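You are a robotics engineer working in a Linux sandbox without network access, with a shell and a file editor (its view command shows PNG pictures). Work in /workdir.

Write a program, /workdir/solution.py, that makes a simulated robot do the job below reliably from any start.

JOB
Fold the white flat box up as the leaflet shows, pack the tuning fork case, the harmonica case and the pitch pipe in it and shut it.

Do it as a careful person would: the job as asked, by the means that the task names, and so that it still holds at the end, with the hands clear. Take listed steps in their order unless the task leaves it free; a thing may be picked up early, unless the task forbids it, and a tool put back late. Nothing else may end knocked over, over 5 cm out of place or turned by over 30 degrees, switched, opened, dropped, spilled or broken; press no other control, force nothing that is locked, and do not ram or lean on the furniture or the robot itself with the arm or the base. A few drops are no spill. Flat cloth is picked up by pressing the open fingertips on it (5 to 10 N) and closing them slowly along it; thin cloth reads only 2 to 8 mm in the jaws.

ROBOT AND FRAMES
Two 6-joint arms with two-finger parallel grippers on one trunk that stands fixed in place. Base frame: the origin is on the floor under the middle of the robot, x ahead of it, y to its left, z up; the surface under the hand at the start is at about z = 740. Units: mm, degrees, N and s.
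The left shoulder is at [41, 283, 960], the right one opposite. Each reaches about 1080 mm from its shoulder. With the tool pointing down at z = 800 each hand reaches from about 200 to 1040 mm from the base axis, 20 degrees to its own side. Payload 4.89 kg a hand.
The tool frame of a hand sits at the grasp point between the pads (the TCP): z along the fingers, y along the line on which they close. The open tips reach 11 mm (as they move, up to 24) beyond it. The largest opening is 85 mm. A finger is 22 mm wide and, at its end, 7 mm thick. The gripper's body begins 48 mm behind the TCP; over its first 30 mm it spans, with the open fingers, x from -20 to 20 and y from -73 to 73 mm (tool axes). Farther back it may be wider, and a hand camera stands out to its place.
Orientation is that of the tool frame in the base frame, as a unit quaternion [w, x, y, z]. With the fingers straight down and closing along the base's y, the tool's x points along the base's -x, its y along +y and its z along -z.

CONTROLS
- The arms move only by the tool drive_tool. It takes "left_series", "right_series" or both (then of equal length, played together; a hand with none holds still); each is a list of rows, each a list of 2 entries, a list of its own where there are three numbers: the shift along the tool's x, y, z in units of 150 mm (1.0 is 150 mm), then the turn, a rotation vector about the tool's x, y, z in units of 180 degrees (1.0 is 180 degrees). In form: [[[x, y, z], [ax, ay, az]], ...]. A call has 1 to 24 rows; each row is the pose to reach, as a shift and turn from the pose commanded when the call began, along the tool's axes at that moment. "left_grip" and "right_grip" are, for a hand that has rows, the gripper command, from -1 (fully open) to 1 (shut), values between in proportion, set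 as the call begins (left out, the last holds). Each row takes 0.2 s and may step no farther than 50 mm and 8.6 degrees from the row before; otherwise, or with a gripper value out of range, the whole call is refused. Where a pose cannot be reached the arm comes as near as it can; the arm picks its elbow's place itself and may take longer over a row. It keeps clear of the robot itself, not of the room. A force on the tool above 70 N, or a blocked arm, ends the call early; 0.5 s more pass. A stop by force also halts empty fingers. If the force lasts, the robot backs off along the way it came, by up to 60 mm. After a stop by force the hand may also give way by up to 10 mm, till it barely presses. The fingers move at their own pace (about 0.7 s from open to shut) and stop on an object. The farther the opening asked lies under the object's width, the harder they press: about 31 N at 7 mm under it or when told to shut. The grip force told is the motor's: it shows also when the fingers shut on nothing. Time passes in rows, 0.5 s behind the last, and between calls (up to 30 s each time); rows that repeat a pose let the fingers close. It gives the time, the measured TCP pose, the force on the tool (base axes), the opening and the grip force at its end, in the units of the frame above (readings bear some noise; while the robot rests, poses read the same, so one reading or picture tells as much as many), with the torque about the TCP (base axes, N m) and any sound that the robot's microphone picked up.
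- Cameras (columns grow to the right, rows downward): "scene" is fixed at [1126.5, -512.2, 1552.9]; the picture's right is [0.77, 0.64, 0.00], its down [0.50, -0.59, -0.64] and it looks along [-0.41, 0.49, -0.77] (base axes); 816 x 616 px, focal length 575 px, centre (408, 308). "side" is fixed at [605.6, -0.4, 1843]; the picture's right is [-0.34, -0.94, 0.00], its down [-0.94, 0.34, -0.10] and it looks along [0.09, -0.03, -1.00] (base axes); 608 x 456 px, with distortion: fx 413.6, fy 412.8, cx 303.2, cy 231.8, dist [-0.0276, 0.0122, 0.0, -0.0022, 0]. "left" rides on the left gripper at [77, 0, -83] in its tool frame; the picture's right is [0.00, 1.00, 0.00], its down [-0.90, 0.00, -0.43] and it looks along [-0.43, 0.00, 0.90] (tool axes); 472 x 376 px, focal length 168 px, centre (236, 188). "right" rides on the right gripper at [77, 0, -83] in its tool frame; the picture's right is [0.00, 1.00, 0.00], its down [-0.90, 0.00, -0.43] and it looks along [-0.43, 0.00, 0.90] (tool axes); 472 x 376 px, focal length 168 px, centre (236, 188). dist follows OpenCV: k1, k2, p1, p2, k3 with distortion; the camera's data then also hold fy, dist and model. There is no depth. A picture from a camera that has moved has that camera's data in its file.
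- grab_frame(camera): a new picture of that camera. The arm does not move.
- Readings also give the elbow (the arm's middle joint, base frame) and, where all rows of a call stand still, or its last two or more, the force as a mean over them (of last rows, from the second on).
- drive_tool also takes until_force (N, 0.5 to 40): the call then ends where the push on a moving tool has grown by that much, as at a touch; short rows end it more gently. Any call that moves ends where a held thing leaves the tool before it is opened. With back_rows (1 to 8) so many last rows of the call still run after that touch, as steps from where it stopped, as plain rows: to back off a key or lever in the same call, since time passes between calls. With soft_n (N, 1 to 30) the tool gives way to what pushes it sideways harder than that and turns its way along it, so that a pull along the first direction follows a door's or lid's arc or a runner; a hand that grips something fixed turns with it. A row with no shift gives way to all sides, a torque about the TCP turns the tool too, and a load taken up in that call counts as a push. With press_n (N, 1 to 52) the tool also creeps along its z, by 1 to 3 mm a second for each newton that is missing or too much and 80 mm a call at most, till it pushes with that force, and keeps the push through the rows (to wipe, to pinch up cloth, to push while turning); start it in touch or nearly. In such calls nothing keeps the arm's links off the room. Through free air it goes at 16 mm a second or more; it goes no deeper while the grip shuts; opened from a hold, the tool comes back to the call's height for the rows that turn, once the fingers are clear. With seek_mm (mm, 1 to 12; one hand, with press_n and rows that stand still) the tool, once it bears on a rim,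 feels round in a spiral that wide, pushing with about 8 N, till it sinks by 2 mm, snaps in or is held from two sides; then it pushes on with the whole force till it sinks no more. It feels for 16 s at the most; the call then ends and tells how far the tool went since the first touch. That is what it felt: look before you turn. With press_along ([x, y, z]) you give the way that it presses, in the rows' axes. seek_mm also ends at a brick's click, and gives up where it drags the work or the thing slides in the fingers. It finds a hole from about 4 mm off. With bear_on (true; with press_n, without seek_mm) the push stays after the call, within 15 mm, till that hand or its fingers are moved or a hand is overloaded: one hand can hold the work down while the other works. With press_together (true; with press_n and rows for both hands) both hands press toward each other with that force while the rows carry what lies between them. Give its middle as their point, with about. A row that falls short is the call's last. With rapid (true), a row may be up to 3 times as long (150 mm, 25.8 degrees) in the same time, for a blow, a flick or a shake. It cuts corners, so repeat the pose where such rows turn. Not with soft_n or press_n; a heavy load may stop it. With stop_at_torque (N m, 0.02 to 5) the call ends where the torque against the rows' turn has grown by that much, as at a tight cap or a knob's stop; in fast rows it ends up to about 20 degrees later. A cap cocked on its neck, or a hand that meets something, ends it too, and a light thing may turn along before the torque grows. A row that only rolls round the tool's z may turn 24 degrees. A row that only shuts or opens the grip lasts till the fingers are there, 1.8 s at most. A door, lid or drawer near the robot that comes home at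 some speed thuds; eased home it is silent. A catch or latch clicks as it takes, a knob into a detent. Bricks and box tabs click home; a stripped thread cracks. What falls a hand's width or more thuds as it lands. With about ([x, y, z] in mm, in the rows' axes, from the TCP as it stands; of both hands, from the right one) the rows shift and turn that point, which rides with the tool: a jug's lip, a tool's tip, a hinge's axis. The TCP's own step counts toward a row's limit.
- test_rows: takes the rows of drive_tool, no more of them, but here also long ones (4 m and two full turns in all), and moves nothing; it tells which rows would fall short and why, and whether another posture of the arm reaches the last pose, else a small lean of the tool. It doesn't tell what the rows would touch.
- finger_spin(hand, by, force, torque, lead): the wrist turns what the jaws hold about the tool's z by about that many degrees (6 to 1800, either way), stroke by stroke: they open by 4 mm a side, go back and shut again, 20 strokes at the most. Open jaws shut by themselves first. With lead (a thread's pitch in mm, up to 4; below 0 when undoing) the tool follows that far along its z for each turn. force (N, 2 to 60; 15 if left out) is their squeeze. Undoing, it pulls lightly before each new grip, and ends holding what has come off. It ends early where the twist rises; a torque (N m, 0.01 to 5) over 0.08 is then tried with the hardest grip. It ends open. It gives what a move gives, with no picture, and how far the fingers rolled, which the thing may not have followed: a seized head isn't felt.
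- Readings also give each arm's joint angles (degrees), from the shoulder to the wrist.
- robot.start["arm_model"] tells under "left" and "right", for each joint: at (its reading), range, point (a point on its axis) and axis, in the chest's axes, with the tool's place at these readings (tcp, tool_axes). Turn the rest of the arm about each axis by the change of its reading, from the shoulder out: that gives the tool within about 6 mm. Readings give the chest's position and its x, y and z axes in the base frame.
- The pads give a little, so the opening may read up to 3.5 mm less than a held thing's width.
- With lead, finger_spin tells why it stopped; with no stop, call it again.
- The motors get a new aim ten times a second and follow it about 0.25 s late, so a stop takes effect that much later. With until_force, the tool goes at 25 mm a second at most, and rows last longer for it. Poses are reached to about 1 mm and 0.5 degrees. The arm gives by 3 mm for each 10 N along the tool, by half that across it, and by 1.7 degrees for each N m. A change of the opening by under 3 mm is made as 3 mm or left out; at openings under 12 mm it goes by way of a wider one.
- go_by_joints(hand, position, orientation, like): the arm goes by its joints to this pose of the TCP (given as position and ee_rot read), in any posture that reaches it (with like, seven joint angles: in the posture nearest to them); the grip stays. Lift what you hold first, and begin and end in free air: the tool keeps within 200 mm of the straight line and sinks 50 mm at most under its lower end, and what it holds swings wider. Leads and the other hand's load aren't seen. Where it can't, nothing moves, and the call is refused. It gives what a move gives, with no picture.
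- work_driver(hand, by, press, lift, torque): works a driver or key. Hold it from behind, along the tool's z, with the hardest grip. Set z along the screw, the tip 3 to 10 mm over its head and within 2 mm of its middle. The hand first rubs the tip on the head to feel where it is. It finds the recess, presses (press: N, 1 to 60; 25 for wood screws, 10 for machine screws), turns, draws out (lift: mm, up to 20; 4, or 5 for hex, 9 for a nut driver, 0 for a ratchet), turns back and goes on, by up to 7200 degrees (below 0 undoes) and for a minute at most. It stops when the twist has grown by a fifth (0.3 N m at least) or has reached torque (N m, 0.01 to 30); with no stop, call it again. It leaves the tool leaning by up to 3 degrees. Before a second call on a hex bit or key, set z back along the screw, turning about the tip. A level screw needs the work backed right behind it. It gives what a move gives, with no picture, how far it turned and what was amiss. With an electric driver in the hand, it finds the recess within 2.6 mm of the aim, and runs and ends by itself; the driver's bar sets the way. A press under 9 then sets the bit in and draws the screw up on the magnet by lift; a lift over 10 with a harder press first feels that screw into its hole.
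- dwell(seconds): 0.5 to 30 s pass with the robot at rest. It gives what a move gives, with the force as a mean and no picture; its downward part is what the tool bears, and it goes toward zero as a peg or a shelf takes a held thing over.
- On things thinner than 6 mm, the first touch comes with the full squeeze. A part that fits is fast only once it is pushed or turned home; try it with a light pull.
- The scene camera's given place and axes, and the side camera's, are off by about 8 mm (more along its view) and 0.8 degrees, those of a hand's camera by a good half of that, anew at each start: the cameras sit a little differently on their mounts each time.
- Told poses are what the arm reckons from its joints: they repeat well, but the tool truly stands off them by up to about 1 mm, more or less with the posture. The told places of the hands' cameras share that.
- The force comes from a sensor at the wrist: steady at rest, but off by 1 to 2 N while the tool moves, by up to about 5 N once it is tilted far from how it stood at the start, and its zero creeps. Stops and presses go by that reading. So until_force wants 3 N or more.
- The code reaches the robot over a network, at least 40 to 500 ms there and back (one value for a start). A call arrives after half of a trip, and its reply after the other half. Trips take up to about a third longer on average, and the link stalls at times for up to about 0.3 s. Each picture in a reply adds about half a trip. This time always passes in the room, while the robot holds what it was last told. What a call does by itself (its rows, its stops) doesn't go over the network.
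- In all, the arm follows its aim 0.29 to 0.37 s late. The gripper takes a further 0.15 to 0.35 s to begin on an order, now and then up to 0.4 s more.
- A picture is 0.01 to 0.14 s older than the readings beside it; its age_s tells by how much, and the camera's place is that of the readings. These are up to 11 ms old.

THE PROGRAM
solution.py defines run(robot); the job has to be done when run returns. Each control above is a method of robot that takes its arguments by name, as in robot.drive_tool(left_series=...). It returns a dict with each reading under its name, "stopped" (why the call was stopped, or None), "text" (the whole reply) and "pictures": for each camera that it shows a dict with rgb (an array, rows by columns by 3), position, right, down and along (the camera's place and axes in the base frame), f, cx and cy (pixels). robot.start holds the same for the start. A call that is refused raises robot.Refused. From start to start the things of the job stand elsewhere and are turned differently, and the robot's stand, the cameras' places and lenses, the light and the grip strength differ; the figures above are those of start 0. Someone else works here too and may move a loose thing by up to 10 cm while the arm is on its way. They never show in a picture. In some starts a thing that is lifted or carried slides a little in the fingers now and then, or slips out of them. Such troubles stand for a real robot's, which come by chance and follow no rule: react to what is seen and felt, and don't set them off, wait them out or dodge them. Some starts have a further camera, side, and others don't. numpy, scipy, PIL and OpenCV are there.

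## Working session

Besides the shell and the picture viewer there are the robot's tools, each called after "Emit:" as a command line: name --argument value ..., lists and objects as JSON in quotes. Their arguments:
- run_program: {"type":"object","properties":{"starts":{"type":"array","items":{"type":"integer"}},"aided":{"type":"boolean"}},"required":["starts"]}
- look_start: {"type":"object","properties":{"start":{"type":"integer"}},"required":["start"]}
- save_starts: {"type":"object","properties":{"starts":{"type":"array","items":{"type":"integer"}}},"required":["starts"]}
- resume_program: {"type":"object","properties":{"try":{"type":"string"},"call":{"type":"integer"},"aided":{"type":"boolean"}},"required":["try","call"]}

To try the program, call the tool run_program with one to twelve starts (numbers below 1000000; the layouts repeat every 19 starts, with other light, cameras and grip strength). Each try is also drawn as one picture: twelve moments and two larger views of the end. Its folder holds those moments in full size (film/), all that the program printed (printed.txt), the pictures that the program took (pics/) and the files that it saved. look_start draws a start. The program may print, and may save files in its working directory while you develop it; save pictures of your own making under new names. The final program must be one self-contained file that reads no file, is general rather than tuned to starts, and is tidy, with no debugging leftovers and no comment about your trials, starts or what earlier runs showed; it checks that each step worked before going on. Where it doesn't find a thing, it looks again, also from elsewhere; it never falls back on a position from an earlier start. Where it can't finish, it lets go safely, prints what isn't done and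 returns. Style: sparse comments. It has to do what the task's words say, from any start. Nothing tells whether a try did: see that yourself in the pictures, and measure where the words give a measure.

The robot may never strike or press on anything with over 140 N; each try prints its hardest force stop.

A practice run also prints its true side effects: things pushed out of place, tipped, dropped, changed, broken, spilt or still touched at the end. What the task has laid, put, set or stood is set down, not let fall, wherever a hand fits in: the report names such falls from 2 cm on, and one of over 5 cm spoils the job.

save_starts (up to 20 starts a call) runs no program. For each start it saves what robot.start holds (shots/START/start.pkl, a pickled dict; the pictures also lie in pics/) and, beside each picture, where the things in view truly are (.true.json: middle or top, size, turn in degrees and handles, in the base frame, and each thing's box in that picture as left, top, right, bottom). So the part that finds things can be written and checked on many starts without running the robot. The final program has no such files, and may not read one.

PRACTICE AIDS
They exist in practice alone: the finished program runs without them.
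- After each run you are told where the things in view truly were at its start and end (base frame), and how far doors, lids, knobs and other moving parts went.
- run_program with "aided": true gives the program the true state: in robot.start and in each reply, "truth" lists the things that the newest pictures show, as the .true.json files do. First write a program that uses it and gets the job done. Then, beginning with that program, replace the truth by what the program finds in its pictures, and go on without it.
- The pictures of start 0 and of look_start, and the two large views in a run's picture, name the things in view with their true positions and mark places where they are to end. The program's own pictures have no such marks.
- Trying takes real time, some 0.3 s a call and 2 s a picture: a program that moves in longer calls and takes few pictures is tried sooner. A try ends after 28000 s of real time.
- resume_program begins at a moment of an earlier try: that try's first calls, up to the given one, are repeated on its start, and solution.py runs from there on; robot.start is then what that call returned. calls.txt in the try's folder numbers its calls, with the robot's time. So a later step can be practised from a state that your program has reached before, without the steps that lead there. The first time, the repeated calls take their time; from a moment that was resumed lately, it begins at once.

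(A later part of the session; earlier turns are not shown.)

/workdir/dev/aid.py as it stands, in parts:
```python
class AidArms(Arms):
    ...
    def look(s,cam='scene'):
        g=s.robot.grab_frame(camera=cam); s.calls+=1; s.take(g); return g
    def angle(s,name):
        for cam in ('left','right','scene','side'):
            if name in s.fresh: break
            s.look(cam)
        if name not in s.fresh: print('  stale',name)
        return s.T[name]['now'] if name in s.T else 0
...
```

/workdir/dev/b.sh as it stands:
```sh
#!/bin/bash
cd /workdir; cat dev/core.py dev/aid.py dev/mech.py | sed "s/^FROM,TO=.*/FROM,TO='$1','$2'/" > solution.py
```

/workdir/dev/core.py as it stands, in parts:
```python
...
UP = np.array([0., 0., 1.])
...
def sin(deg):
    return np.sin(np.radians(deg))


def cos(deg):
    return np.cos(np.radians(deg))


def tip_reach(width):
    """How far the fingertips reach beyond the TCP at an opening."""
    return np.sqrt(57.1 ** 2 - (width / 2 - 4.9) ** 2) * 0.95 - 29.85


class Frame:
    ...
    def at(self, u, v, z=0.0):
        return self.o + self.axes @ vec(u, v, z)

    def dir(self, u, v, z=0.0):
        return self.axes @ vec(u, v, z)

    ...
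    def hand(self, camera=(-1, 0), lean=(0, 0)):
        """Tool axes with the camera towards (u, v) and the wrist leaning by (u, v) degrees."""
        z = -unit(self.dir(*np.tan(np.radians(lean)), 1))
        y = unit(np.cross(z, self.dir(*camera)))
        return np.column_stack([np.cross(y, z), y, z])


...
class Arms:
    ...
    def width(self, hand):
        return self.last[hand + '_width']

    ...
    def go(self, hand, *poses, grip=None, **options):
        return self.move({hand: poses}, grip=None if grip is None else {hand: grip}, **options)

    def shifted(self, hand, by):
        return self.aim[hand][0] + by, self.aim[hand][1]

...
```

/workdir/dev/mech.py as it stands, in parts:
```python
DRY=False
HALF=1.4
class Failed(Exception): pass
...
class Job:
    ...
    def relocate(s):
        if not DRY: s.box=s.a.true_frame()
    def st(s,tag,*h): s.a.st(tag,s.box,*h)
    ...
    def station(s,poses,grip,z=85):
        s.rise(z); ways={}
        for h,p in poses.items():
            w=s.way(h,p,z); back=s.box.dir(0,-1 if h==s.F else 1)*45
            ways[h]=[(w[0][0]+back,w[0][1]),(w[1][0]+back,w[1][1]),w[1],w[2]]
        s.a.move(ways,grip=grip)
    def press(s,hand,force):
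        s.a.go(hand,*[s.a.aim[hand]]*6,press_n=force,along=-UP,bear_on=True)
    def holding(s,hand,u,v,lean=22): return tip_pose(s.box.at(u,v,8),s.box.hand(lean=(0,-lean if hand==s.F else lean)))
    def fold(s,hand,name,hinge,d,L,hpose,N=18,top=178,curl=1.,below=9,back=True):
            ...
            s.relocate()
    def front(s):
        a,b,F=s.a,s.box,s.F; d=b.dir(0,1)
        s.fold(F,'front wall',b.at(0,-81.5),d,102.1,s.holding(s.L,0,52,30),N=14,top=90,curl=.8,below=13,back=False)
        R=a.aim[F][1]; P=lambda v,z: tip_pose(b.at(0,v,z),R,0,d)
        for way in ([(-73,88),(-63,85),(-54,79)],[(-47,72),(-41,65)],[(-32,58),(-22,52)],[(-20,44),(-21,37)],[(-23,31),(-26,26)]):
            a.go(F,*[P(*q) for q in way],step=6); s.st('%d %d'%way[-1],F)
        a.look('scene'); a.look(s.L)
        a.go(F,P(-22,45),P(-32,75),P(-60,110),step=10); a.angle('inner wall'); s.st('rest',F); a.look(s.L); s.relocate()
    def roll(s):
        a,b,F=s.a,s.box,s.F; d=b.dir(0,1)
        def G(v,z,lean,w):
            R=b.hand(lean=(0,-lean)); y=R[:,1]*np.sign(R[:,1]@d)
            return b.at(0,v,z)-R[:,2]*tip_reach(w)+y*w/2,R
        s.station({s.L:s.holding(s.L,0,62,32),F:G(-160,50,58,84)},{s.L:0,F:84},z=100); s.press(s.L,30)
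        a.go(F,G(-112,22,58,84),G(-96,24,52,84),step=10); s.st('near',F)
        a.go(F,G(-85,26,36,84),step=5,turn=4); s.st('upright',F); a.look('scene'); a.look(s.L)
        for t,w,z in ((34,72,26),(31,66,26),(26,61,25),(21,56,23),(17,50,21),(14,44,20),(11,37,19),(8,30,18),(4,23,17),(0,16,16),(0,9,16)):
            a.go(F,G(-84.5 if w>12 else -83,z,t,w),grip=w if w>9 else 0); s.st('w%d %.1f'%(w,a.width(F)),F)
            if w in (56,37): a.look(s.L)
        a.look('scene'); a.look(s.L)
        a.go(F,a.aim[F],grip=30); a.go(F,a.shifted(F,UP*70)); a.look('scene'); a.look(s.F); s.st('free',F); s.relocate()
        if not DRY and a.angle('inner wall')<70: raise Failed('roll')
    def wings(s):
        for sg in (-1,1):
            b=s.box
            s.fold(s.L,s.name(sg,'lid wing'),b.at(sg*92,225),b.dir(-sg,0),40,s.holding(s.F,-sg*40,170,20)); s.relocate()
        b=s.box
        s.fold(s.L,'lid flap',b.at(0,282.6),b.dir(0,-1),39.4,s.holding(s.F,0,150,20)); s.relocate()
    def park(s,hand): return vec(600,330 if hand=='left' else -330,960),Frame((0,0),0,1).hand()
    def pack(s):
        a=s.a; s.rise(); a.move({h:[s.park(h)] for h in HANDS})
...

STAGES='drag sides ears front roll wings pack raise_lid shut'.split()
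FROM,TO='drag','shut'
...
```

View /workdir/dev/m1.png

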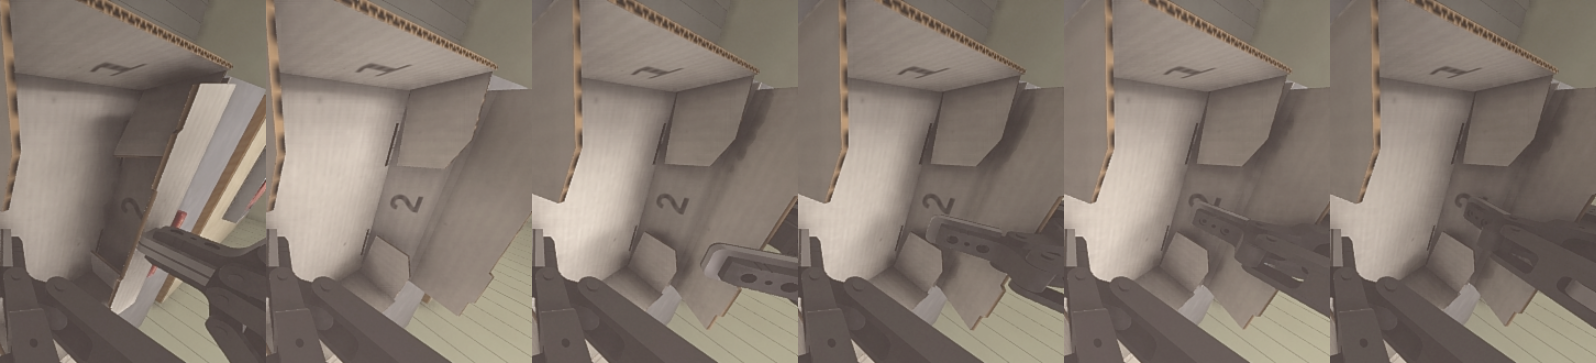

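```bash
cd /workdir && python3 - <<'E'
s=open('dev/mech.py').read()
a=s.index("    def front(s):"); b=s.index("    def wings(s):")
s=s[:a]+'''    def front(s):
        a,b,F=s.a,s.box,s.F; d=b.dir(0,1)
        s.fold(F,'front wall',b.at(0,-81.5),d,102.1,s.holding(s.L,0,52,30),N=14,top=102,curl=.8,below=13); s.relocate()
    def bend(s):
        a,b,F=s.a,s.box,s.F
        def H(fw,wt,iw,out=0):
            e=lambda al: b.dir(0,-cos(al),sin(al)); phi=fw+wt+iw
            return b.at(0,-81.5,HALF)+48.2*e(fw)+6.8*e(fw+wt)+(27+24.2+out)*e(phi),b.hand(lean=(0,phi-90))
        s.station({s.L:s.holding(s.L,0,62,42),F:H(42,15,3,45)},{s.L:0,F:44},z=120); s.press(s.L,25)
        a.go(F,H(42,15,3),step=15); a.go(F,a.aim[F],grip=0); s.st('w%.1f'%a.width(F),F)
        for c in ((40,35,25),(30,55,45),(20,66,62)):
            a.go(F,H(*c),step=10); s.st('bend',F)
        a.look(s.L)
        a.go(F,H(30,55,45),H(40,38,36),step=10); s.st('back',F)
        a.go(F,a.aim[F],grip=30); a.go(F,H(40,38,36,45)); a.angle('inner wall'); s.st('rest',F); s.relocate()
    def roll(s):
        a,b,F=s.a,s.box,s.F; d=b.dir(0,1)
        def G(v,z,lean,w):
            R=b.hand(lean=(0,-lean)); y=R[:,1]*np.sign(R[:,1]@d)
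            return b.at(0,v,z)-R[:,2]*tip_reach(w)+y*w/2,R
        s.station({s.L:s.holding(s.L,0,62,32),F:G(-160,50,58,84)},{s.L:0,F:84},z=125); s.press(s.L,30)
        a.go(F,G(-112,22,58,84),G(-96,26,50,84),step=10); s.st('near',F)
        a.go(F,G(-83,36,28,85),step=5,turn=4); s.st('upright',F); a.look(s.L)
        for t,w,z in ((27,76,36),(26,68,36),(20,61,36),(11,56,35),(4,52,32),(0,47,26),(0,41,20),(0,33,17),(0,25,16),(0,17,16),(0,9,16)):
            a.go(F,G(-83,z,t,w+1),grip=w if w>9 else 0); s.st('w%d %.1f'%(w,a.width(F)),F)
            if w in (56,41): a.look(s.L)
        a.look('scene'); a.look(s.L)
        a.go(F,a.aim[F],grip=30); a.go(F,a.shifted(F,UP*70)); a.look(s.F); s.st('free',F); s.relocate()
        if not DRY and a.angle('inner wall')<70: raise Failed('roll')
'''+s[b:]
s=s.replace("front roll wings","front bend roll wings")
open('dev/mech.py','w').write(s)
E
dev/b.sh drag shut; python3 dev/mock.py 15 2 11; dev/b.sh front roll
```

```text
start 15
   MOCK #64 bend:271 ['right'] err 0.0 elbow 65 j6 46 low 824 gap -19 (2, ['arm1', 'arm4'])
   MOCK #66 bend:273 ['right'] err 0.0 elbow 69 j6 41 low 833 gap 7 (0, [20, 'arm1'])
 time 290 calls 174
start 2
   MOCK #68 bend:271 ['left'] err 0.0 elbow 86 j6 50 low 824 gap -19 (2, ['arm4', 'arm1'])
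   MOCK #70 bend:273 ['left'] err 0.0 elbow 89 j6 44 low 832 gap 6 (0, ['arm1', 9])
 time 296 calls 179
start 11
   MOCK #64 bend:271 ['right'] err 0.0 elbow 88 j6 47 low 824 gap -20 (2, ['arm1', 'arm4'])
   MOCK #66 bend:273 ['right'] err 0.0 elbow 92 j6 41 low 833 gap 6 (0, [20, 'arm1'])
 time 290 calls 174
```

Emit:
resume_program --try "011_start2" --call 44 --aided true

```text
start 2: the program ran to its end; ended at 188 s after 45 calls; force stops 0; side effects: music carton is still touched; music carton inner is still touched; picture: runs/013_start2/film.png
truly, at the start (base frame, mm): white flat box middle [616.0, 74.0, 741.0], turned 179.0 degrees; tuning fork case middle [705.0, 345.0, 750.0], turned 167.0 degrees; white flat box inside top [616.0, 72.0, 743.0], turned 179.0 degrees; harmonica case middle [853.0, -453.0, 752.0], turned 176.0 degrees; pitch pipe middle [597.0, -407.0, 749.0], turned 2.0 degrees; white flat box lid flap middle [611.0, -229.0, 741.0], turned to 0.0 degrees (shut 90.0, open 0.0); white flat box lid middle [613.0, -133.0, 741.0], turned to 0.0 degrees (shut 90.0, open 0.0); white flat box left lid wing middle [723.0, -138.0, 741.0], turned to 0.0 degrees (shut 90.0, open 0.0); white flat box inner wall middle [618.0, 234.0, 741.0], turned to 0.0 degrees (shut 90.0, open 0.0); white flat box wall top middle [618.0, 207.0, 741.0], turned to -0.0 degrees (shut 90.0, open 0.0); white flat box right lid wing middle [502.0, -134.0, 741.0], turned to 0.0 degrees (shut 90.0, open 0.0); white flat box front wall middle [618.0, 179.0, 741.0], turned to -0.0 degrees (shut 90.0, open 0.0); white flat box left front ear middle [738.0, 179.0, 741.0], turned to -0.0 degrees (shut 90.0, open 0.0); white flat box back wall middle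 [614.0, -32.0, 741.0], turned to -0.0 degrees (shut 90.0, open 0.0); white flat box left back ear middle [735.0, -34.0, 741.0], turned to 0.0 degrees (shut 90.0, open 0.0); white flat box right front ear middle [497.0, 183.0, 741.0], turned to -0.0 degrees (shut 90.0, open 0.0)
truly, at the end (base frame, mm): white flat box middle [577.0, 70.0, 741.0], turned -180.0 degrees; tuning fork case middle [705.0, 345.0, 750.0], turned 167.0 degrees; white flat box inside top [577.0, 68.0, 743.0], turned -180.0 degrees; harmonica case middle [853.0, -453.0, 752.0], turned 176.0 degrees; pitch pipe middle [597.0, -407.0, 749.0], turned 2.0 degrees; white flat box back wall middle [577.0, -36.0, 742.0], turned to 0.0 degrees (shut 90.0, open 0.0); white flat box inner wall middle [576.0, 170.0, 809.0], turned to 2.4 degrees (shut 90.0, open 0.0); white flat box wall top middle [576.0, 179.0, 784.0], turned to 52.7 degrees (shut 90.0, open 0.0); white flat box left back ear middle [651.0, -7.0, 770.0], turned to 92.0 degrees (shut 90.0, open 0.0); white flat box right back ear middle [502.0, -7.0, 770.0], turned to 92.4 degrees (shut 90.0, open 0.0); white flat box front wall middle [576.0, 166.0, 761.0], turned to 53.9 degrees (shut 90.0, open 0.0); white flat box right front ear middle [504.0, 147.0, 770.0], turned to 91.6 degrees (shut 90.0, open 0.0); white flat box left front ear middle [648.0, 149.0, 770.0], turned to 89.7 degrees (shut 90.0, open 0.0); white flat box left side middle [677.0, 70.0, 765.0], turned to 80.1 degrees (shut 90.0, open 0.0); white flat box right side middle [476.0, 70.0, 765.0], turned to 79.9 degrees (shut 90.0, open 0.0); white flat box lid middle [577.0, -136.0, 742.0], turned to -0.0 degrees (shut 90.0, open 0.0)
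truly, parts that move: white flat box lid flap turns from 90 (shut) to 0 (open) degrees: 0 at the start, 0 to 0 on the way, 0 at the end; white flat box lid turns from 90 (shut) to 0 (open) degrees: 0 at the start, 0 to 0 on the way, -0 at the end; white flat box left lid wing turns from 90 (shut) to 0 (open) degrees: 0 at the start, 0 to 0.1 on the way, 0.1 at the end; white flat box inner wall turns from 90 (shut) to 0 (open) degrees: 0 at the start, 0 to 15.3 on the way, 2.4 at the end; white flat box wall top turns from 90 (shut) to 0 (open) degrees: -0 at the start, -0 to 107.2 on the way, 52.7 at the end; white flat box right lid wing turns from 90 (shut) to 0 (open) degrees: 0 at the start, 0 to 0 on the way, 0 at the end; white flat box front wall turns from 90 (shut) to 0 (open) degrees: -0 at the start, -0 to 87.3 on the way, 53.9 at the end; white flat box left front ear turns from 90 (shut) to 0 (open) degrees: -0 at the start, -0 to 94.7 on the way, 89.7 at the end
.8] F[-0.5  4.2  1. ] | fw=27 iw=15 lbe=92 lfe=92 ls=80 rbe=92 rfe=92 rs=80 wt=84 d[0.  0.7] 0.0
bend      #16 t141 l[ -0.4 -81.6  54.2] F[1.1 6.6 1.6] | fw=17 iw=15 lbe=92 lfe=92 ls=80 rbe=92 rfe=92 rs=80 wt=107 d[-0.4  0.3] 0.3
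back      #18 t143 l[ -0.5 -99.9  87. ] F[-1.3  3.9 -2.1] | bw=1 fw=34 iw=7 lbe=92 lfe=92 ls=80 rbe=92 rfe=92 rs=80 wt=68 d[-0.4  0.4] 0.3
rest      #20 t147 l[  0.9 -83.9 128.5] F[-0.9  0.2 -0.7] | fw=36 iw=4 lbe=92 lfe=92 ls=80 rbe=92 rfe=92 rs=80 wt=55 d[0.6 0.3] 0.3
== roll 20
near      #24 t157 l[  0.  -80.2  66.9] F[ 1.8 -2.5 -0.1] | fw=58 iw=4 lbe=92 lfe=92 ls=80 rbe=92 rfe=92 rs=80 wt=55 d[0.  0.4] 0.0
upright   #25 t159 l[ -0.2 -53.5  66.3] F[ 2.  -3.7 -1.9] | bw=2 fw=81 iw=4 lbe=92 lfe=92 ls=80 rbe=92 rfe=92 rs=80 wt=55 d[0.  1.1] 0.0
w76 76.8  #27 t162 l[  0.2 -57.2  67.3] F[ 0.3 -2.5 -1.3] | fw=85 iw=4 lbe=92 lfe=92 ls=80 rbe=92 rfe=92 rs=80 wt=54 d[0.  1.1] 0.0
w68 68.8  #28 t163 l[  0.1 -61.3  67.5] F[-0.6 -2.6 -0.4] | fw=85 iw=4 lbe=92 lfe=93 ls=80 rbe=92 rfe=93 rs=80 wt=54 d[1.  0.7] -0.0
w61 62.4  #29 t165 l[  0.2 -62.   65.4] F[ 0.2 -2.4 -1.7] | fw=86 iw=4 lbe=92 lfe=93 ls=80 rbe=92 rfe=93 rs=80 wt=53 d[1.  0.7] -0.0
w56 57.0  #30 t167 l[  0.2 -60.2  62.1] F[ 0.7 -2.5  0.6] | fw=86 iw=4 lbe=92 lfe=94 ls=80 rbe=92 rfe=94 rs=80 wt=53 d[1.  0.7] -0.0
w52 52.8  #32 t169 l[  0.3 -59.9  56.3] F[-0.9 -2.8  2.1] | fw=86 iw=4 lbe=92 lfe=93 ls=80 rbe=92 rfe=93 rs=80 wt=52 d[1.  0.7] -0.0
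w47 47.4  #33 t171 l[ -0.3 -60.3  48.8] F[ 0.6 -2.1  1.1] | fw=87 iw=4 lbe=92 lfe=95 ls=80 rbe=92 rfe=95 rs=80 wt=52 d[1.  0.7] -0.0
w41 45.4  #34 t173 l[ -0.2 -63.2  45.4] F[-2.9 -3.3  5.7] | fw=87 iw=4 lbe=92 lfe=93 ls=80 rbe=92 rfe=93 rs=80 wt=49 d[1.  0.7] -0.0
w33 45.4  #36 t175 l[ -0.2 -67.3  45.7] F[-2.  -2.5  9.2] | fw=84 iw=4 lbe=92 lfe=90 ls=80 rbe=92 rfe=92 rs=80 wt=51 d[1.  0.7] -0.0
w25 45.4  #37 t176 l[ -0.1 -71.2  44.8] F[-0.6 -2.8 10.3] | fw=79 iw=4 lbe=92 lfe=90 ls=80 rbe=92 rfe=92 rs=80 wt=56 d[1.  0.7] -0.0
w17 45.4  #38 t177 l[  0.  -75.2  43.8] F[-1.9 -2.2  6.1] | fw=75 iw=4 lbe=92 lfe=90 ls=80 rbe=92 rfe=92 rs=80 wt=60 d[1.  0.7] -0.0
w9 45.4   #39 t178 l[ -0.1 -79.6  42.5] F[-1.2 -1.5  3.5] | fw=70 iw=5 lbe=92 lfe=90 ls=80 rbe=92 rfe=92 rs=80 wt=65 d[1.  0.7] -0.0
  ! #43 ['stopped in row 2 (left hand): the held thing left the tool; the commanded pose is now the measured one']
free      #44 t186 l[  0.1 -79.7 110.1] F[-0.6  0.1  0.4] | fw=54 iw=2 lbe=92 lfe=90 ls=80 rbe=92 rfe=92 rs=80 wt=53 d[1.6 1. ] 0.3
FAIL roll
```

```bash
cd /workdir; ls; cat dev/b.sh; cat dev/core.py; cat dev/aid.py
```

```text
dev
pics
runs
shots
solution.py
start0
#!/bin/bash
cd /workdir; cat dev/core.py dev/aid.py dev/mech.py | sed "s/^FROM,TO=.*/FROM,TO='$1','$2'/" > solution.py
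import numpy as np, cv2
from scipy.spatial.transform import Rotation as Ro
np.set_printoptions(precision=1, suppress=True, linewidth=160)

TABLE = 740.0
UP = np.array([0., 0., 1.])
HANDS = ('left', 'right')
GIVE = np.array([0.15, 0.15, 0.3])


def vec(*a):
    return np.array(a, float)


def unit(a):
    return a / np.linalg.norm(a)


def sin(deg):
    return np.sin(np.radians(deg))


def cos(deg):
    return np.cos(np.radians(deg))


def tip_reach(width):
    """How far the fingertips reach beyond the TCP at an opening."""
    return np.sqrt(57.1 ** 2 - (width / 2 - 4.9) ** 2) * 0.95 - 29.85


class Frame:
    """Axes on the table: u away from the robot, v from the front wall to the lid."""

    def __init__(self, xy, heading, side):
        self.o = vec(xy[0], xy[1], TABLE)
        self.heading, self.side = heading, side
        self.axes = np.array([[cos(heading), -sin(heading) * side, 0],
                              [sin(heading), cos(heading) * side, 0], [0, 0, 1]])

    def at(self, u, v, z=0.0):
        return self.o + self.axes @ vec(u, v, z)

    def dir(self, u, v, z=0.0):
        return self.axes @ vec(u, v, z)

    def local(self, p):
        return (np.asarray(p) - self.o) @ self.axes

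    def hand(self, camera=(-1, 0), lean=(0, 0)):
        """Tool axes with the camera towards (u, v) and the wrist leaning by (u, v) degrees."""
        z = -unit(self.dir(*np.tan(np.radians(lean)), 1))
        y = unit(np.cross(z, self.dir(*camera)))
        return np.column_stack([np.cross(y, z), y, z])


def tip_pose(point, R, width=0.0, towards=None):
    """Pose with the fingertips' lowest point, or their leading edge, at a point."""
    mid = R[:, 2] * tip_reach(width)
    corners = np.array([[x, y, 0] for x in (-11, 11) for y in (-width / 2 - 7, width / 2 + 7)]) @ R.T
    p = point - mid - UP * corners[:, 2].min()
    if towards is not None:
        p = p - towards * (corners @ towards).max()
    return p, R


class Arms:
    """Absolute poses on top of drive_tool's relative rows."""

    def __init__(self, robot):
        self.robot, self.last = robot, robot.start
        self.aim = {h: self.pose(h) for h in HANDS}
        self.short, self.unsure = False, set()
        self.calls = 0

    def pose(self, hand):
        w, x, y, z = self.last[hand + '_ee_rot']
        return vec(*self.last[hand + '_position']), Ro.from_quat([x, y, z, w]).as_matrix()

    def force(self, hand):
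        return vec(*self.last[hand + '_ft_force'])

    def width(self, hand):
        return self.last[hand + '_width']

    def _rows(self, ways, step, turn):
        rows, prev = {h: [] for h in ways}, dict(self.aim)
        for i in range(max(map(len, ways.values()))):
            goal = {h: w[min(i, len(w) - 1)] for h, w in ways.items()}
            spin = {h: Ro.from_matrix(prev[h][1].T @ goal[h][1]).as_rotvec() for h in ways}
            n = max(max(np.linalg.norm(goal[h][0] - prev[h][0]) / step,
                        np.degrees(np.linalg.norm(spin[h])) / turn) for h in ways)
            n = max(1, int(np.ceil(n - 1e-6)))
            for h in ways:
                p, R = prev[h]
                rows[h] += [(p + (goal[h][0] - p) * k / n, R @ Ro.from_rotvec(spin[h] * k / n).as_matrix())
                            for k in range(1, n + 1)]
            prev.update(goal)
        return rows

    def move(self, ways, step=45.0, turn=8.4, grip=None, along=None, **options):
        """Drives hands through lists of poses; False if stopped or out of reach."""
        rows = self._rows(ways, step, turn)
        for first in range(0, max(map(len, rows.values())), 24):
            args = dict(options)
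            for h in rows:
                p0, R0 = self.aim[h]
                args[h + '_series'] = [[(R0.T @ (p - p0) / 150).tolist(),
                                        (Ro.from_matrix(R0.T @ R).as_rotvec() / np.pi).tolist()]
                                       for p, R in rows[h][first:first + 24]]
                if grip and h in grip:
                    args[h + '_grip'] = float(np.clip(1 - 2 * grip[h] / 85, -1, 1))
                if along is not None:
                    args['press_along'] = (R0.T @ along).tolist()
            self.last = self.robot.drive_tool(**args)
            self.calls += 1
            self.short = 'out of reach' in self.last['text']
            self.note()
            for h in rows:
                self.aim[h] = rows[h][first:first + 24][-1]
                self._follow(h, options)
            if self.last['stopped'] or self.short:
                return False
        return True

    def _follow(self, hand, options):
        """Stops and presses shift the commanded pose; it is taken from the readings until the hand is free."""
        p, R = self.pose(hand)
        if self.short or self.last['stopped'] or 'press_n' in options:
            self.unsure.add(hand)
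        if self.short or (self.last['stopped'] and 'until_force' not in options):
            self.aim[hand] = p, R
        elif hand in self.unsure:
            load = R.T @ self.force(hand)
            if np.linalg.norm(load) > 4:
                p = p - R @ (load * GIVE)
            elif not self.last['stopped']:
                self.unsure.discard(hand)
            self.aim[hand] = p, self.aim[hand][1]

    def go(self, hand, *poses, grip=None, **options):
        return self.move({hand: poses}, grip=None if grip is None else {hand: grip}, **options)

    def shifted(self, hand, by):
        return self.aim[hand][0] + by, self.aim[hand][1]

    def note(self):
        pass
class AidArms(Arms):
    def __init__(s,robot):
        s.T={}; s.fresh=set(); Arms.__init__(s,robot); s.take(robot.start); s.base=0
    def take(s,r):
        s.fresh=set()
        for t in r.get('truth') or []:
            n=t['name'].replace('white flat box ',''); s.T[n]=t; s.fresh.add(n)
    def note(s):
        s.take(s.last)
        odd=[l for l in s.last['text'].split('\n') if not l.startswith(('left_','right_','time','chest','stops so far','left joints allow','right joints allow')) and 'as much as was asked' not in l]
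        if odd: print('  ! #%d'%s.calls,[l[:130] for l in odd])
    def look(s,cam='scene'):
        g=s.robot.grab_frame(camera=cam); s.calls+=1; s.take(g); return g
    def angle(s,name):
        for cam in ('left','right','scene','side'):
            if name in s.fresh: break
            s.look(cam)
        if name not in s.fresh: print('  stale',name)
        return s.T[name]['now'] if name in s.T else 0
    def ang(s): return ' '.join('%s%s%.0f'%(''.join(w[0] for w in n.split()) if ' ' in n else n,'=' if n in s.fresh else '~',t['now']) for n,t in sorted(s.T.items()) if 'now' in t and abs(t['now'])>.5)
    def true_frame(s):
        b=s.T['white flat box']; c=vec(*b['centre'][:2]); a=b['yaw']
        loc={'lid flap':282.6,'lid':129.6,'inner wall':-136.5,'wall top':-129.7,'front wall':-81.5,'back wall':81.5}
        flat=lambda n: n in s.fresh and abs(s.T[n]['pivot'][2]-741.4)<1.5
        pts=[(0,c)]+[(v,vec(*s.T[n]['pivot'][:2])) for n,v in loc.items() if flat(n)]
        if np.ptp([v for v,_ in pts])>200:
            k,c=np.polyfit([v for v,_ in pts],np.array([p for _,p in pts]),1); a=np.degrees(np.arctan2(-k[0],k[1]))
        side=1 if abs(a)<90 else -1
        return Frame(c,a if side==1 else (a+360)%360-180,side)
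    def st(s,tag,box,*hands):
        f=s.true_frame()
        print('%-9s #%d t%.0f'%(tag,s.calls,s.last['time']),*['%s%s F%s'%(h[0],box.local(s.pose(h)[0]),s.force(h)@box.axes) for h in hands],'|',s.ang(),'d%s %.1f'%(box.local(f.o)[:2],f.heading-box.heading))
```

```bash
cd /workdir; cat dev/mech.py; cat dev/mock.py
```

```text
DRY=False
HALF=1.4
class Failed(Exception): pass
ITEMS={'tuning fork case':(30,20,(-14,52),0),'harmonica case':(34,24,(-31,-26),0),'pitch pipe':(54,18,(54,2),-25)}
class Job:
    def __init__(s,robot):
        s.a=AidArms(robot); s.a.unsure=set(HANDS)
        for c in ('scene','left','right','side'):
            if 'white flat box' not in s.a.T: s.a.look(c)
        s.box=s.a.true_frame()
        s.F,s.L=('right','left') if s.box.side==1 else ('left','right')
    def relocate(s):
        if not DRY: s.box=s.a.true_frame()
    def st(s,tag,*h): s.a.st(tag,s.box,*h)
    def way(s,hand,pose,z=85):
        p,R=s.a.aim[hand]; top=TABLE+z+24
        return [(vec(*p[:2],max(p[2],top)),R),(vec(*pose[0][:2],max(pose[0][2],top)),pose[1]),pose]
    def drag(s,goal):
        a,b=s.a,s.box
        def poses(f,z): return {s.F:tip_pose(f.at(0,-40,z),f.hand(lean=(-8,-12))),s.L:tip_pose(f.at(20,230,z),f.hand(lean=(-8,12)))}
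        a.move({h:s.way(h,p)[1:] for h,p in poses(b,6).items()},grip={s.F:0,s.L:0})
        a.move({h:[a.aim[h]]*6 for h in HANDS},press_n=12)
        z={h:a.aim[h][0][2]-p[0][2] for h,p in poses(b,0).items()}
        fs=[Frame(b.o+(goal.o-b.o)*t,b.heading+(goal.heading-b.heading)*t,b.side) for t in np.linspace(0,1,7)[1:]]
        a.move({h:[poses(f,z[h])[h] for f in fs] for h in HANDS},step=8,press_n=12); s.box=goal; s.st('dragged',s.F,s.L)
        a.move({h:[a.shifted(h,UP*30)] for h in HANDS},step=15); s.relocate()
    def rise(s,z=85): s.a.move({h:s.way(h,s.a.aim[h],z)[:1] for h in HANDS})
    def station(s,poses,grip,z=85):
        s.rise(z); ways={}
        for h,p in poses.items():
            w=s.way(h,p,z); back=s.box.dir(0,-1 if h==s.F else 1)*45
            ways[h]=[(w[0][0]+back,w[0][1]),(w[1][0]+back,w[1][1]),w[1],w[2]]
        s.a.move(ways,grip=grip)
    def press(s,hand,force):
        s.a.go(hand,*[s.a.aim[hand]]*6,press_n=force,along=-UP,bear_on=True)
    def holding(s,hand,u,v,lean=22): return tip_pose(s.box.at(u,v,8),s.box.hand(lean=(0,-lean if hand==s.F else lean)))
    def fold(s,hand,name,hinge,d,L,hpose,N=18,top=178,curl=1.,below=9,back=True):
        a,b=s.a,s.box; holder=s.L if hand==s.F else s.F
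        R=b.hand((-1,0) if abs(d@b.dir(1,0))>.5 else (0,-1 if hand==s.F else 1))
        start=lambda z: tip_pose(hinge-d*(L+6)+UP*z,R,0,d)
        s.station({holder:hpose,hand:start(4)},{holder:0,hand:0}); s.press(holder,40)
        for k in range(3):
            a.go(hand,a.shifted(hand,-UP*7),step=2,until_force=4)
            low=a.aim[hand][0][2]; sink=1.5+max(0,-d[0])*N*.15
            a.go(hand,*[a.shifted(hand,-UP*sink)]*6,press_n=N,along=d)
            off=(a.pose(hand)[0]-start(0)[0])@d-6; s.st('edge%.1f'%off,hand)
            p0=a.aim[hand][0]; p0=vec(*p0[:2],low); r=L*curl
            a.go(hand,*[(p0+d*r*(1-cos(al))+UP*r*sin(al),R) for al in np.linspace(0,45,10)[1:]],press_n=N,along=d); s.st('lifted',hand)
            if DRY or a.force(hand)@d<-2.5: break
            a.go(hand,a.shifted(hand,UP*8),start(L*.75+10),start(4),step=25); N+=3
        else: raise Failed('lift')
        if not DRY: hinge=hinge+d*off
        def P(al):
            if al<=90: q=-d*(L*cos(al)+HALF*sin(al))+UP*(HALF+L*sin(al)-HALF*cos(al)-below)
            else: r=L-below; q=-d*(r*cos(al)+HALF*sin(al))+UP*(HALF+r*sin(al)-HALF*cos(al))
            return tip_pose(hinge+q,R,0,d)
        a.go(hand,*[P(al) for al in np.linspace(56,top,13 if top>150 else 5)],step=20); s.st('top',hand)
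        if back: a.go(hand,*[P(al) for al in np.linspace(top,65 if top>150 else 45,6)[1:]]); a.angle(name); s.st('rest',hand)
    def name(s,sg,part): return ('right ' if sg*s.box.side>0 else 'left ')+part
    def sides(s):
        for sg in (-1,1):
            b=s.box
            s.fold(s.F,s.name(sg,'side'),b.at(sg*96.5,-25),b.dir(-sg,0),48.2,s.holding(s.L,-sg*45,30,25)); s.relocate()
    def ears(s):
        a=s.a; W=50
        for end,hand,other in ((-1,s.F,s.L),(1,s.L,s.F)):
            for sg in (-1,1):
                b=s.box; R=b.hand((0,end)); hinge=b.at(sg*96.5,end*78.3,22)
                def P(al):
                    t=b.dir(-sg*sin(al),end*cos(al)); n=b.dir(sg*cos(al),end*sin(al))
                    return tip_pose(hinge+t*38+n*(HALF+4.5*abs(cos(al))+11*abs(sin(al)))+b.dir(sg,0)*(W/2+3.5),R,W)
                if sg<0: s.station({other:s.holding(other,0,-end*30),hand:P(-65)},{other:0,hand:W}); s.press(other,20)
                else: a.go(hand,*s.way(hand,P(-65),60),grip=W)
                name=s.name(sg,'front ear' if end<0 else 'back ear')
                a.go(hand,*[P(al) for al in np.linspace(-50,120,12)],tip_pose(hinge+b.dir(-sg*2,-end*35),R,W))
                a.go(hand,a.aim[hand],grip=0); s.st('w%.1f'%a.width(hand),hand)
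                a.go(hand,a.aim[hand],grip=24)
                a.go(hand,a.shifted(hand,UP*42),step=15)
            s.relocate()
    def front(s):
        a,b,F=s.a,s.box,s.F; d=b.dir(0,1)
        s.fold(F,'front wall',b.at(0,-81.5),d,102.1,s.holding(s.L,0,52,30),N=14,top=102,curl=.8,below=13); s.relocate()
    def bend(s):
        a,b,F=s.a,s.box,s.F
        def H(fw,wt,iw,out=0):
            e=lambda al: b.dir(0,-cos(al),sin(al)); phi=fw+wt+iw
            return b.at(0,-81.5,HALF)+48.2*e(fw)+6.8*e(fw+wt)+(27+24.2+out)*e(phi),b.hand(lean=(0,phi-90))
        s.station({s.L:s.holding(s.L,0,62,42),F:H(42,15,3,45)},{s.L:0,F:44},z=120); s.press(s.L,25)
        a.go(F,H(42,15,3),step=15); a.go(F,a.aim[F],grip=0); s.st('w%.1f'%a.width(F),F)
        for c in ((40,35,25),(30,55,45),(20,66,62)):
            a.go(F,H(*c),step=10); s.st('bend',F)
        a.look(s.L)
        a.go(F,H(30,55,45),H(40,38,36),step=10); s.st('back',F)
        a.go(F,a.aim[F],grip=30); a.go(F,H(40,38,36,45)); a.angle('inner wall'); s.st('rest',F); s.relocate()
    def roll(s):
        a,b,F=s.a,s.box,s.F; d=b.dir(0,1)
        def G(v,z,lean,w):
            R=b.hand(lean=(0,-lean)); y=R[:,1]*np.sign(R[:,1]@d)
            return b.at(0,v,z)-R[:,2]*tip_reach(w)+y*w/2,R
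        s.station({s.L:s.holding(s.L,0,62,32),F:G(-160,50,58,84)},{s.L:0,F:84},z=125); s.press(s.L,30)
        a.go(F,G(-112,22,58,84),G(-96,26,50,84),step=10); s.st('near',F)
        a.go(F,G(-83,36,28,85),step=5,turn=4); s.st('upright',F); a.look(s.L)
        for t,w,z in ((27,76,36),(26,68,36),(20,61,36),(11,56,35),(4,52,32),(0,47,26),(0,41,20),(0,33,17),(0,25,16),(0,17,16),(0,9,16)):
            a.go(F,G(-83,z,t,w+1),grip=w if w>9 else 0); s.st('w%d %.1f'%(w,a.width(F)),F)
            if w in (56,41): a.look(s.L)
        a.look('scene'); a.look(s.L)
        a.go(F,a.aim[F],grip=30); a.go(F,a.shifted(F,UP*70)); a.look(s.F); s.st('free',F); s.relocate()
        if not DRY and a.angle('inner wall')<70: raise Failed('roll')
    def wings(s):
        for sg in (-1,1):
            b=s.box
            s.fold(s.L,s.name(sg,'lid wing'),b.at(sg*92,225),b.dir(-sg,0),40,s.holding(s.F,-sg*40,170,20)); s.relocate()
        b=s.box
        s.fold(s.L,'lid flap',b.at(0,282.6),b.dir(0,-1),39.4,s.holding(s.F,0,150,20)); s.relocate()
    def park(s,hand): return vec(600,330 if hand=='left' else -330,960),Frame((0,0),0,1).hand()
    def pack(s):
        a=s.a; s.rise(); a.move({h:[s.park(h)] for h in HANDS})
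        for name,(w,h,spot,turn) in ITEMS.items():
            a.look('scene'); s.relocate(); b=s.box
            if name not in a.fresh: a.look('side')
            t=a.T[name]; hand='left' if t['centre'][1]>0 else 'right'
            yaw=0 if name=='pitch pipe' else (t['yaw']+90)%180-90
            f=Frame(t['centre'],yaw,1); pick=tip_pose(f.at(0,0,5),f.hand(),w)
            a.go(hand,*s.way(hand,pick)[1:],grip=w+26)
            a.go(hand,a.aim[hand],grip=w-8); s.st('got%.1f'%a.width(hand),hand)
            put=lambda z: tip_pose(b.at(*spot,7.8+z),b.hand((-cos(turn),-sin(turn))),w)
            a.go(hand,*s.way(hand,put(4),72),step=30); s.st('over%.1f'%a.width(hand),hand)
            a.go(hand,put(-3),step=2,until_force=4); s.st('down',hand)
            a.go(hand,a.aim[hand],grip=w+7)
            a.go(hand,a.shifted(hand,UP*80),s.park(hand),step=30)
        a.look('scene'); print({n:s.box.local(a.T[n]['centre']) for n in ITEMS})
    def lid_point(s,back,lid,r,out=0):
        """A point r along the lid and out from its outer face, and the lid's direction."""
        b=s.box; t=b.dir(0,cos(back+lid),sin(back+lid)); n=b.dir(0,sin(back+lid),-cos(back+lid))
        return b.at(0,81.5+48.1*cos(back),HALF+48.1*sin(back))+t*r+n*out
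    def raise_lid(s):
        a,F,L=s.a,s.F,s.L; s.relocate(); b=s.box
        def H(al,w=3):
            R=b.hand(lean=(0,18-al*.8)); return s.lid_point(al,0,153,-17)-R[:,2]*tip_reach(w),R
        wall=tip_pose(b.at(0,-78.1,18),b.hand(),10)
        s.station({F:wall,L:H(0)},{F:30,L:34})
        a.move({h:[a.aim[h]] for h in HANDS},grip={F:0,L:0}); s.st('w%.1f %.1f'%(a.width(F),a.width(L)),F,L)
        a.go(L,*[H(al) for al in np.linspace(0,52,10)[1:]]); s.st('lid up',F,L); a.look('scene')
        a.go(L,*[H(al) for al in (42,32,24)])
        a.go(L,a.aim[L],grip=30); a.go(L,a.shifted(L,-a.aim[L][1][:,2]*45)); a.angle('back wall'); s.st('rest',L)
        def P(back,lid,r,lean):
            R=b.hand(lean=(0,lean)); n=unit(s.lid_point(back,lid,r,1)-s.lid_point(back,lid,r))
            corners=np.array([[0,y,tip_reach(0)] for y in (-7,7)])@R.T
            return s.lid_point(back,lid,r,HALF)-corners[np.argmin(corners@n)],R
        R=b.hand(lean=(0,40)); T=lambda v,z: (b.at(0,v,z)-R[:,2]*24.2,R)
        a.go(L,T(330,130),T(320,40),grip=0)
        way=[T(81.5+185*cos(al),185*sin(al)-12) for al in range(16,80,9)]
        a.go(L,*way,step=20); s.st('80',F,L); a.look('scene')
        a.go(L,*[P(90,be,142,30) for be in (0,9,18)],step=20); s.st('18',F,L); a.look('scene')
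        s.P=P
        a.go(F,a.aim[F],grip=26)
        Rf=b.hand(lean=(0,-60))
        s.Q=lambda v,z: (b.at(0,v,z)-(np.array([[0,y,24.2] for y in (-7,7)])@Rf.T)[np.argmax(np.array([[0,y,24.2] for y in (-7,7)])@Rf.T@b.dir(0,1))],Rf)
        a.go(F,a.shifted(F,UP*45),a.shifted(F,UP*45+b.dir(0,-70)))
        a.go(F,s.Q(-110,60),s.Q(-95,38),s.Q(-85,38),grip=0)
    def shut(s):
        a,F,L=s.a,s.F,s.L; P,Q=s.P,s.Q
        a.go(L,*[P(90,be,142-(be-18)*.5,30) for be in range(23,74,5)],step=15); a.look('scene'); s.st('73',F,L)
        a.go(F,Q(-100,38),Q(-100,68)); a.look(F)
        a.go(F,Q(-80,68),Q(-66,68),step=5); a.look(F); s.st('pushed',F,L); a.look('scene')
        a.move({L:[P(90,be,114.5,30) for be in (76,79)],F:[Q(-67,67),Q(-68,66)]},step=3); a.look(F); s.st('79',F,L)
        a.go(F,Q(-120,75)); a.look(F); s.st('in',F,L); a.look('scene')
        a.go(L,*[P(90,be,114.5,30) for be in (83,86,88)],step=4); s.st('88',L)
        a.go(L,P(90,93,114.5,30),step=2,until_force=20); s.st('home',L); a.look('scene')
        a.go(L,a.shifted(L,UP*60),step=8); a.look('scene'); a.look(F); s.st('free',L)

STAGES='drag sides ears front bend roll wings pack raise_lid shut'.split()
FROM,TO='drag','shut'
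def run(robot):
    j=Job(robot)
    try:
        for n in STAGES[STAGES.index(FROM):STAGES.index(TO)+1]:
            print('==',n,j.a.calls)
            if n=='drag':
                edge,y={626:(455,-95),747:(552,-50),755:(505,-40),651:(505,50),616:(447,70),789:(500,40)}[int(j.a.T['white flat box']['centre'][0])]
                j.drag(Frame((edge+115,y),0,j.box.side))
            else: getattr(j,n)()
    except Failed as e:
        print('FAIL',e); j.a.look()
import sys,json,glob,pickle,importlib.util; sys.path.insert(0,'/workdir/dev')
from kin import *
class Mock:
    class Refused(Exception): pass
    def __init__(s,start,verbose=False):
        s.start=pickle.load(open(f'/workdir/shots/{start}/start.pkl','rb')); T={}
        for f in glob.glob(f'/workdir/shots/{start}/pics/*.true.json'):
            for t in json.load(open(f))['things']: T[t['name']]=t
        s.truth=s.start['truth']=list(T.values()); s.arm={h:Arm(h) for h in ('left','right')}; s.cmd={}; s.w={}; s.t=0; s.n=0; s.v=verbose; s.warn=[]
        for h,a in s.arm.items():
            s.cmd[h]=(np.array(s.start[h+'_position']),np.diag([-1.,1,-1])); a.q,_=a.ik(*s.cmd[h]); s.w[h]=85
    def reply(s,stopped=None):
        r={'stopped':stopped,'text':'time: 0','time':s.t,'truth':s.truth,'pictures':{}}
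        for h,(p,R) in s.cmd.items():
            q=Ro.from_matrix(R).as_quat(); r.update({h+'_position':p.tolist(),h+'_ee_rot':[q[3],*q[:3]],h+'_ft_force':[0,0,0],h+'_torque':[0,0,0],h+'_width':s.w[h],h+'_gripper_force':0,h+'_joint angles':np.insert(np.degrees(s.arm[h].q),2,0).tolist()})
        return r
    def grab_frame(s,camera):
        s.n+=1; return {'truth':s.truth,'pictures':s.start['pictures']}
    def dwell(s,seconds): s.t+=seconds; s.n+=1; return s.reply()
    def drive_tool(s,**k):
        s.n+=1; c0=dict(s.cmd); hs=[h for h in s.arm if h+'_series' in k]; n=len(k[hs[0]+'_series']); assert 1<=n<=24 and all(len(k[h+'_series'])==n for h in hs)
        for h in hs:
            if h+'_grip' in k: s.w[h]=(1-k[h+'_grip'])*42.5
        worst=(1e9,); err=0; el=999; low=1e9; j6=0
        for i in range(n):
            for h in hs:
                d,rv=k[h+'_series'][i]; p=c0[h][0]+c0[h][1]@np.array(d)*150; R=c0[h][1]@Ro.from_rotvec(np.array(rv)*np.pi).as_matrix()
                assert np.linalg.norm(p-s.cmd[h][0])<=50.01 and np.degrees(Ro.from_matrix(R@s.cmd[h][1].T).magnitude())<=8.61
                s.cmd[h]=(p,R); a=s.arm[h]; a.q,e=a.ik(p,R); err=max(err,e); el=min(el,np.degrees(a.q[2])); j6=max(j6,abs(np.degrees(a.q[5])))
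            S=[a.spheres(a.q,s.w[h]) for h,a in s.arm.items()]; g,ij=gap(*S)
            if g<worst[0]: worst=(g,i,[int(x) if x<NH else 'arm%d'%(x-NH) for x in ij])
            low=min(low,min((x[NH:,2]-x[NH:,3]).min() for x in S))
        s.t+=n*.2+.8
        if s.v or err>.5 or worst[0]<15 or el<20 or low<800 or j6>165:
            import traceback
            st=[f.name+':%d'%f.lineno for f in traceback.extract_stack() if f.filename.endswith('solution.py') and f.name not in('move','go','run')]
            print('   MOCK #%d'%s.n,'/'.join(st[-3:]),hs,'err %.1f elbow %.0f j6 %.0f low %.0f gap %.0f'%(err,el,j6,low,worst[0]),worst[1:])
        return s.reply()
if __name__=='__main__':
    sp=importlib.util.spec_from_file_location('sol','/workdir/solution.py'); m=importlib.util.module_from_spec(sp); sp.loader.exec_module(m); m.DRY=True; m.print=lambda *a,**k:None
    for st in sys.argv[1:]:
        r=Mock(int(st)); print('start',st); m.run(r); print(' time %.0f calls %d'%(r.t,r.n))
```

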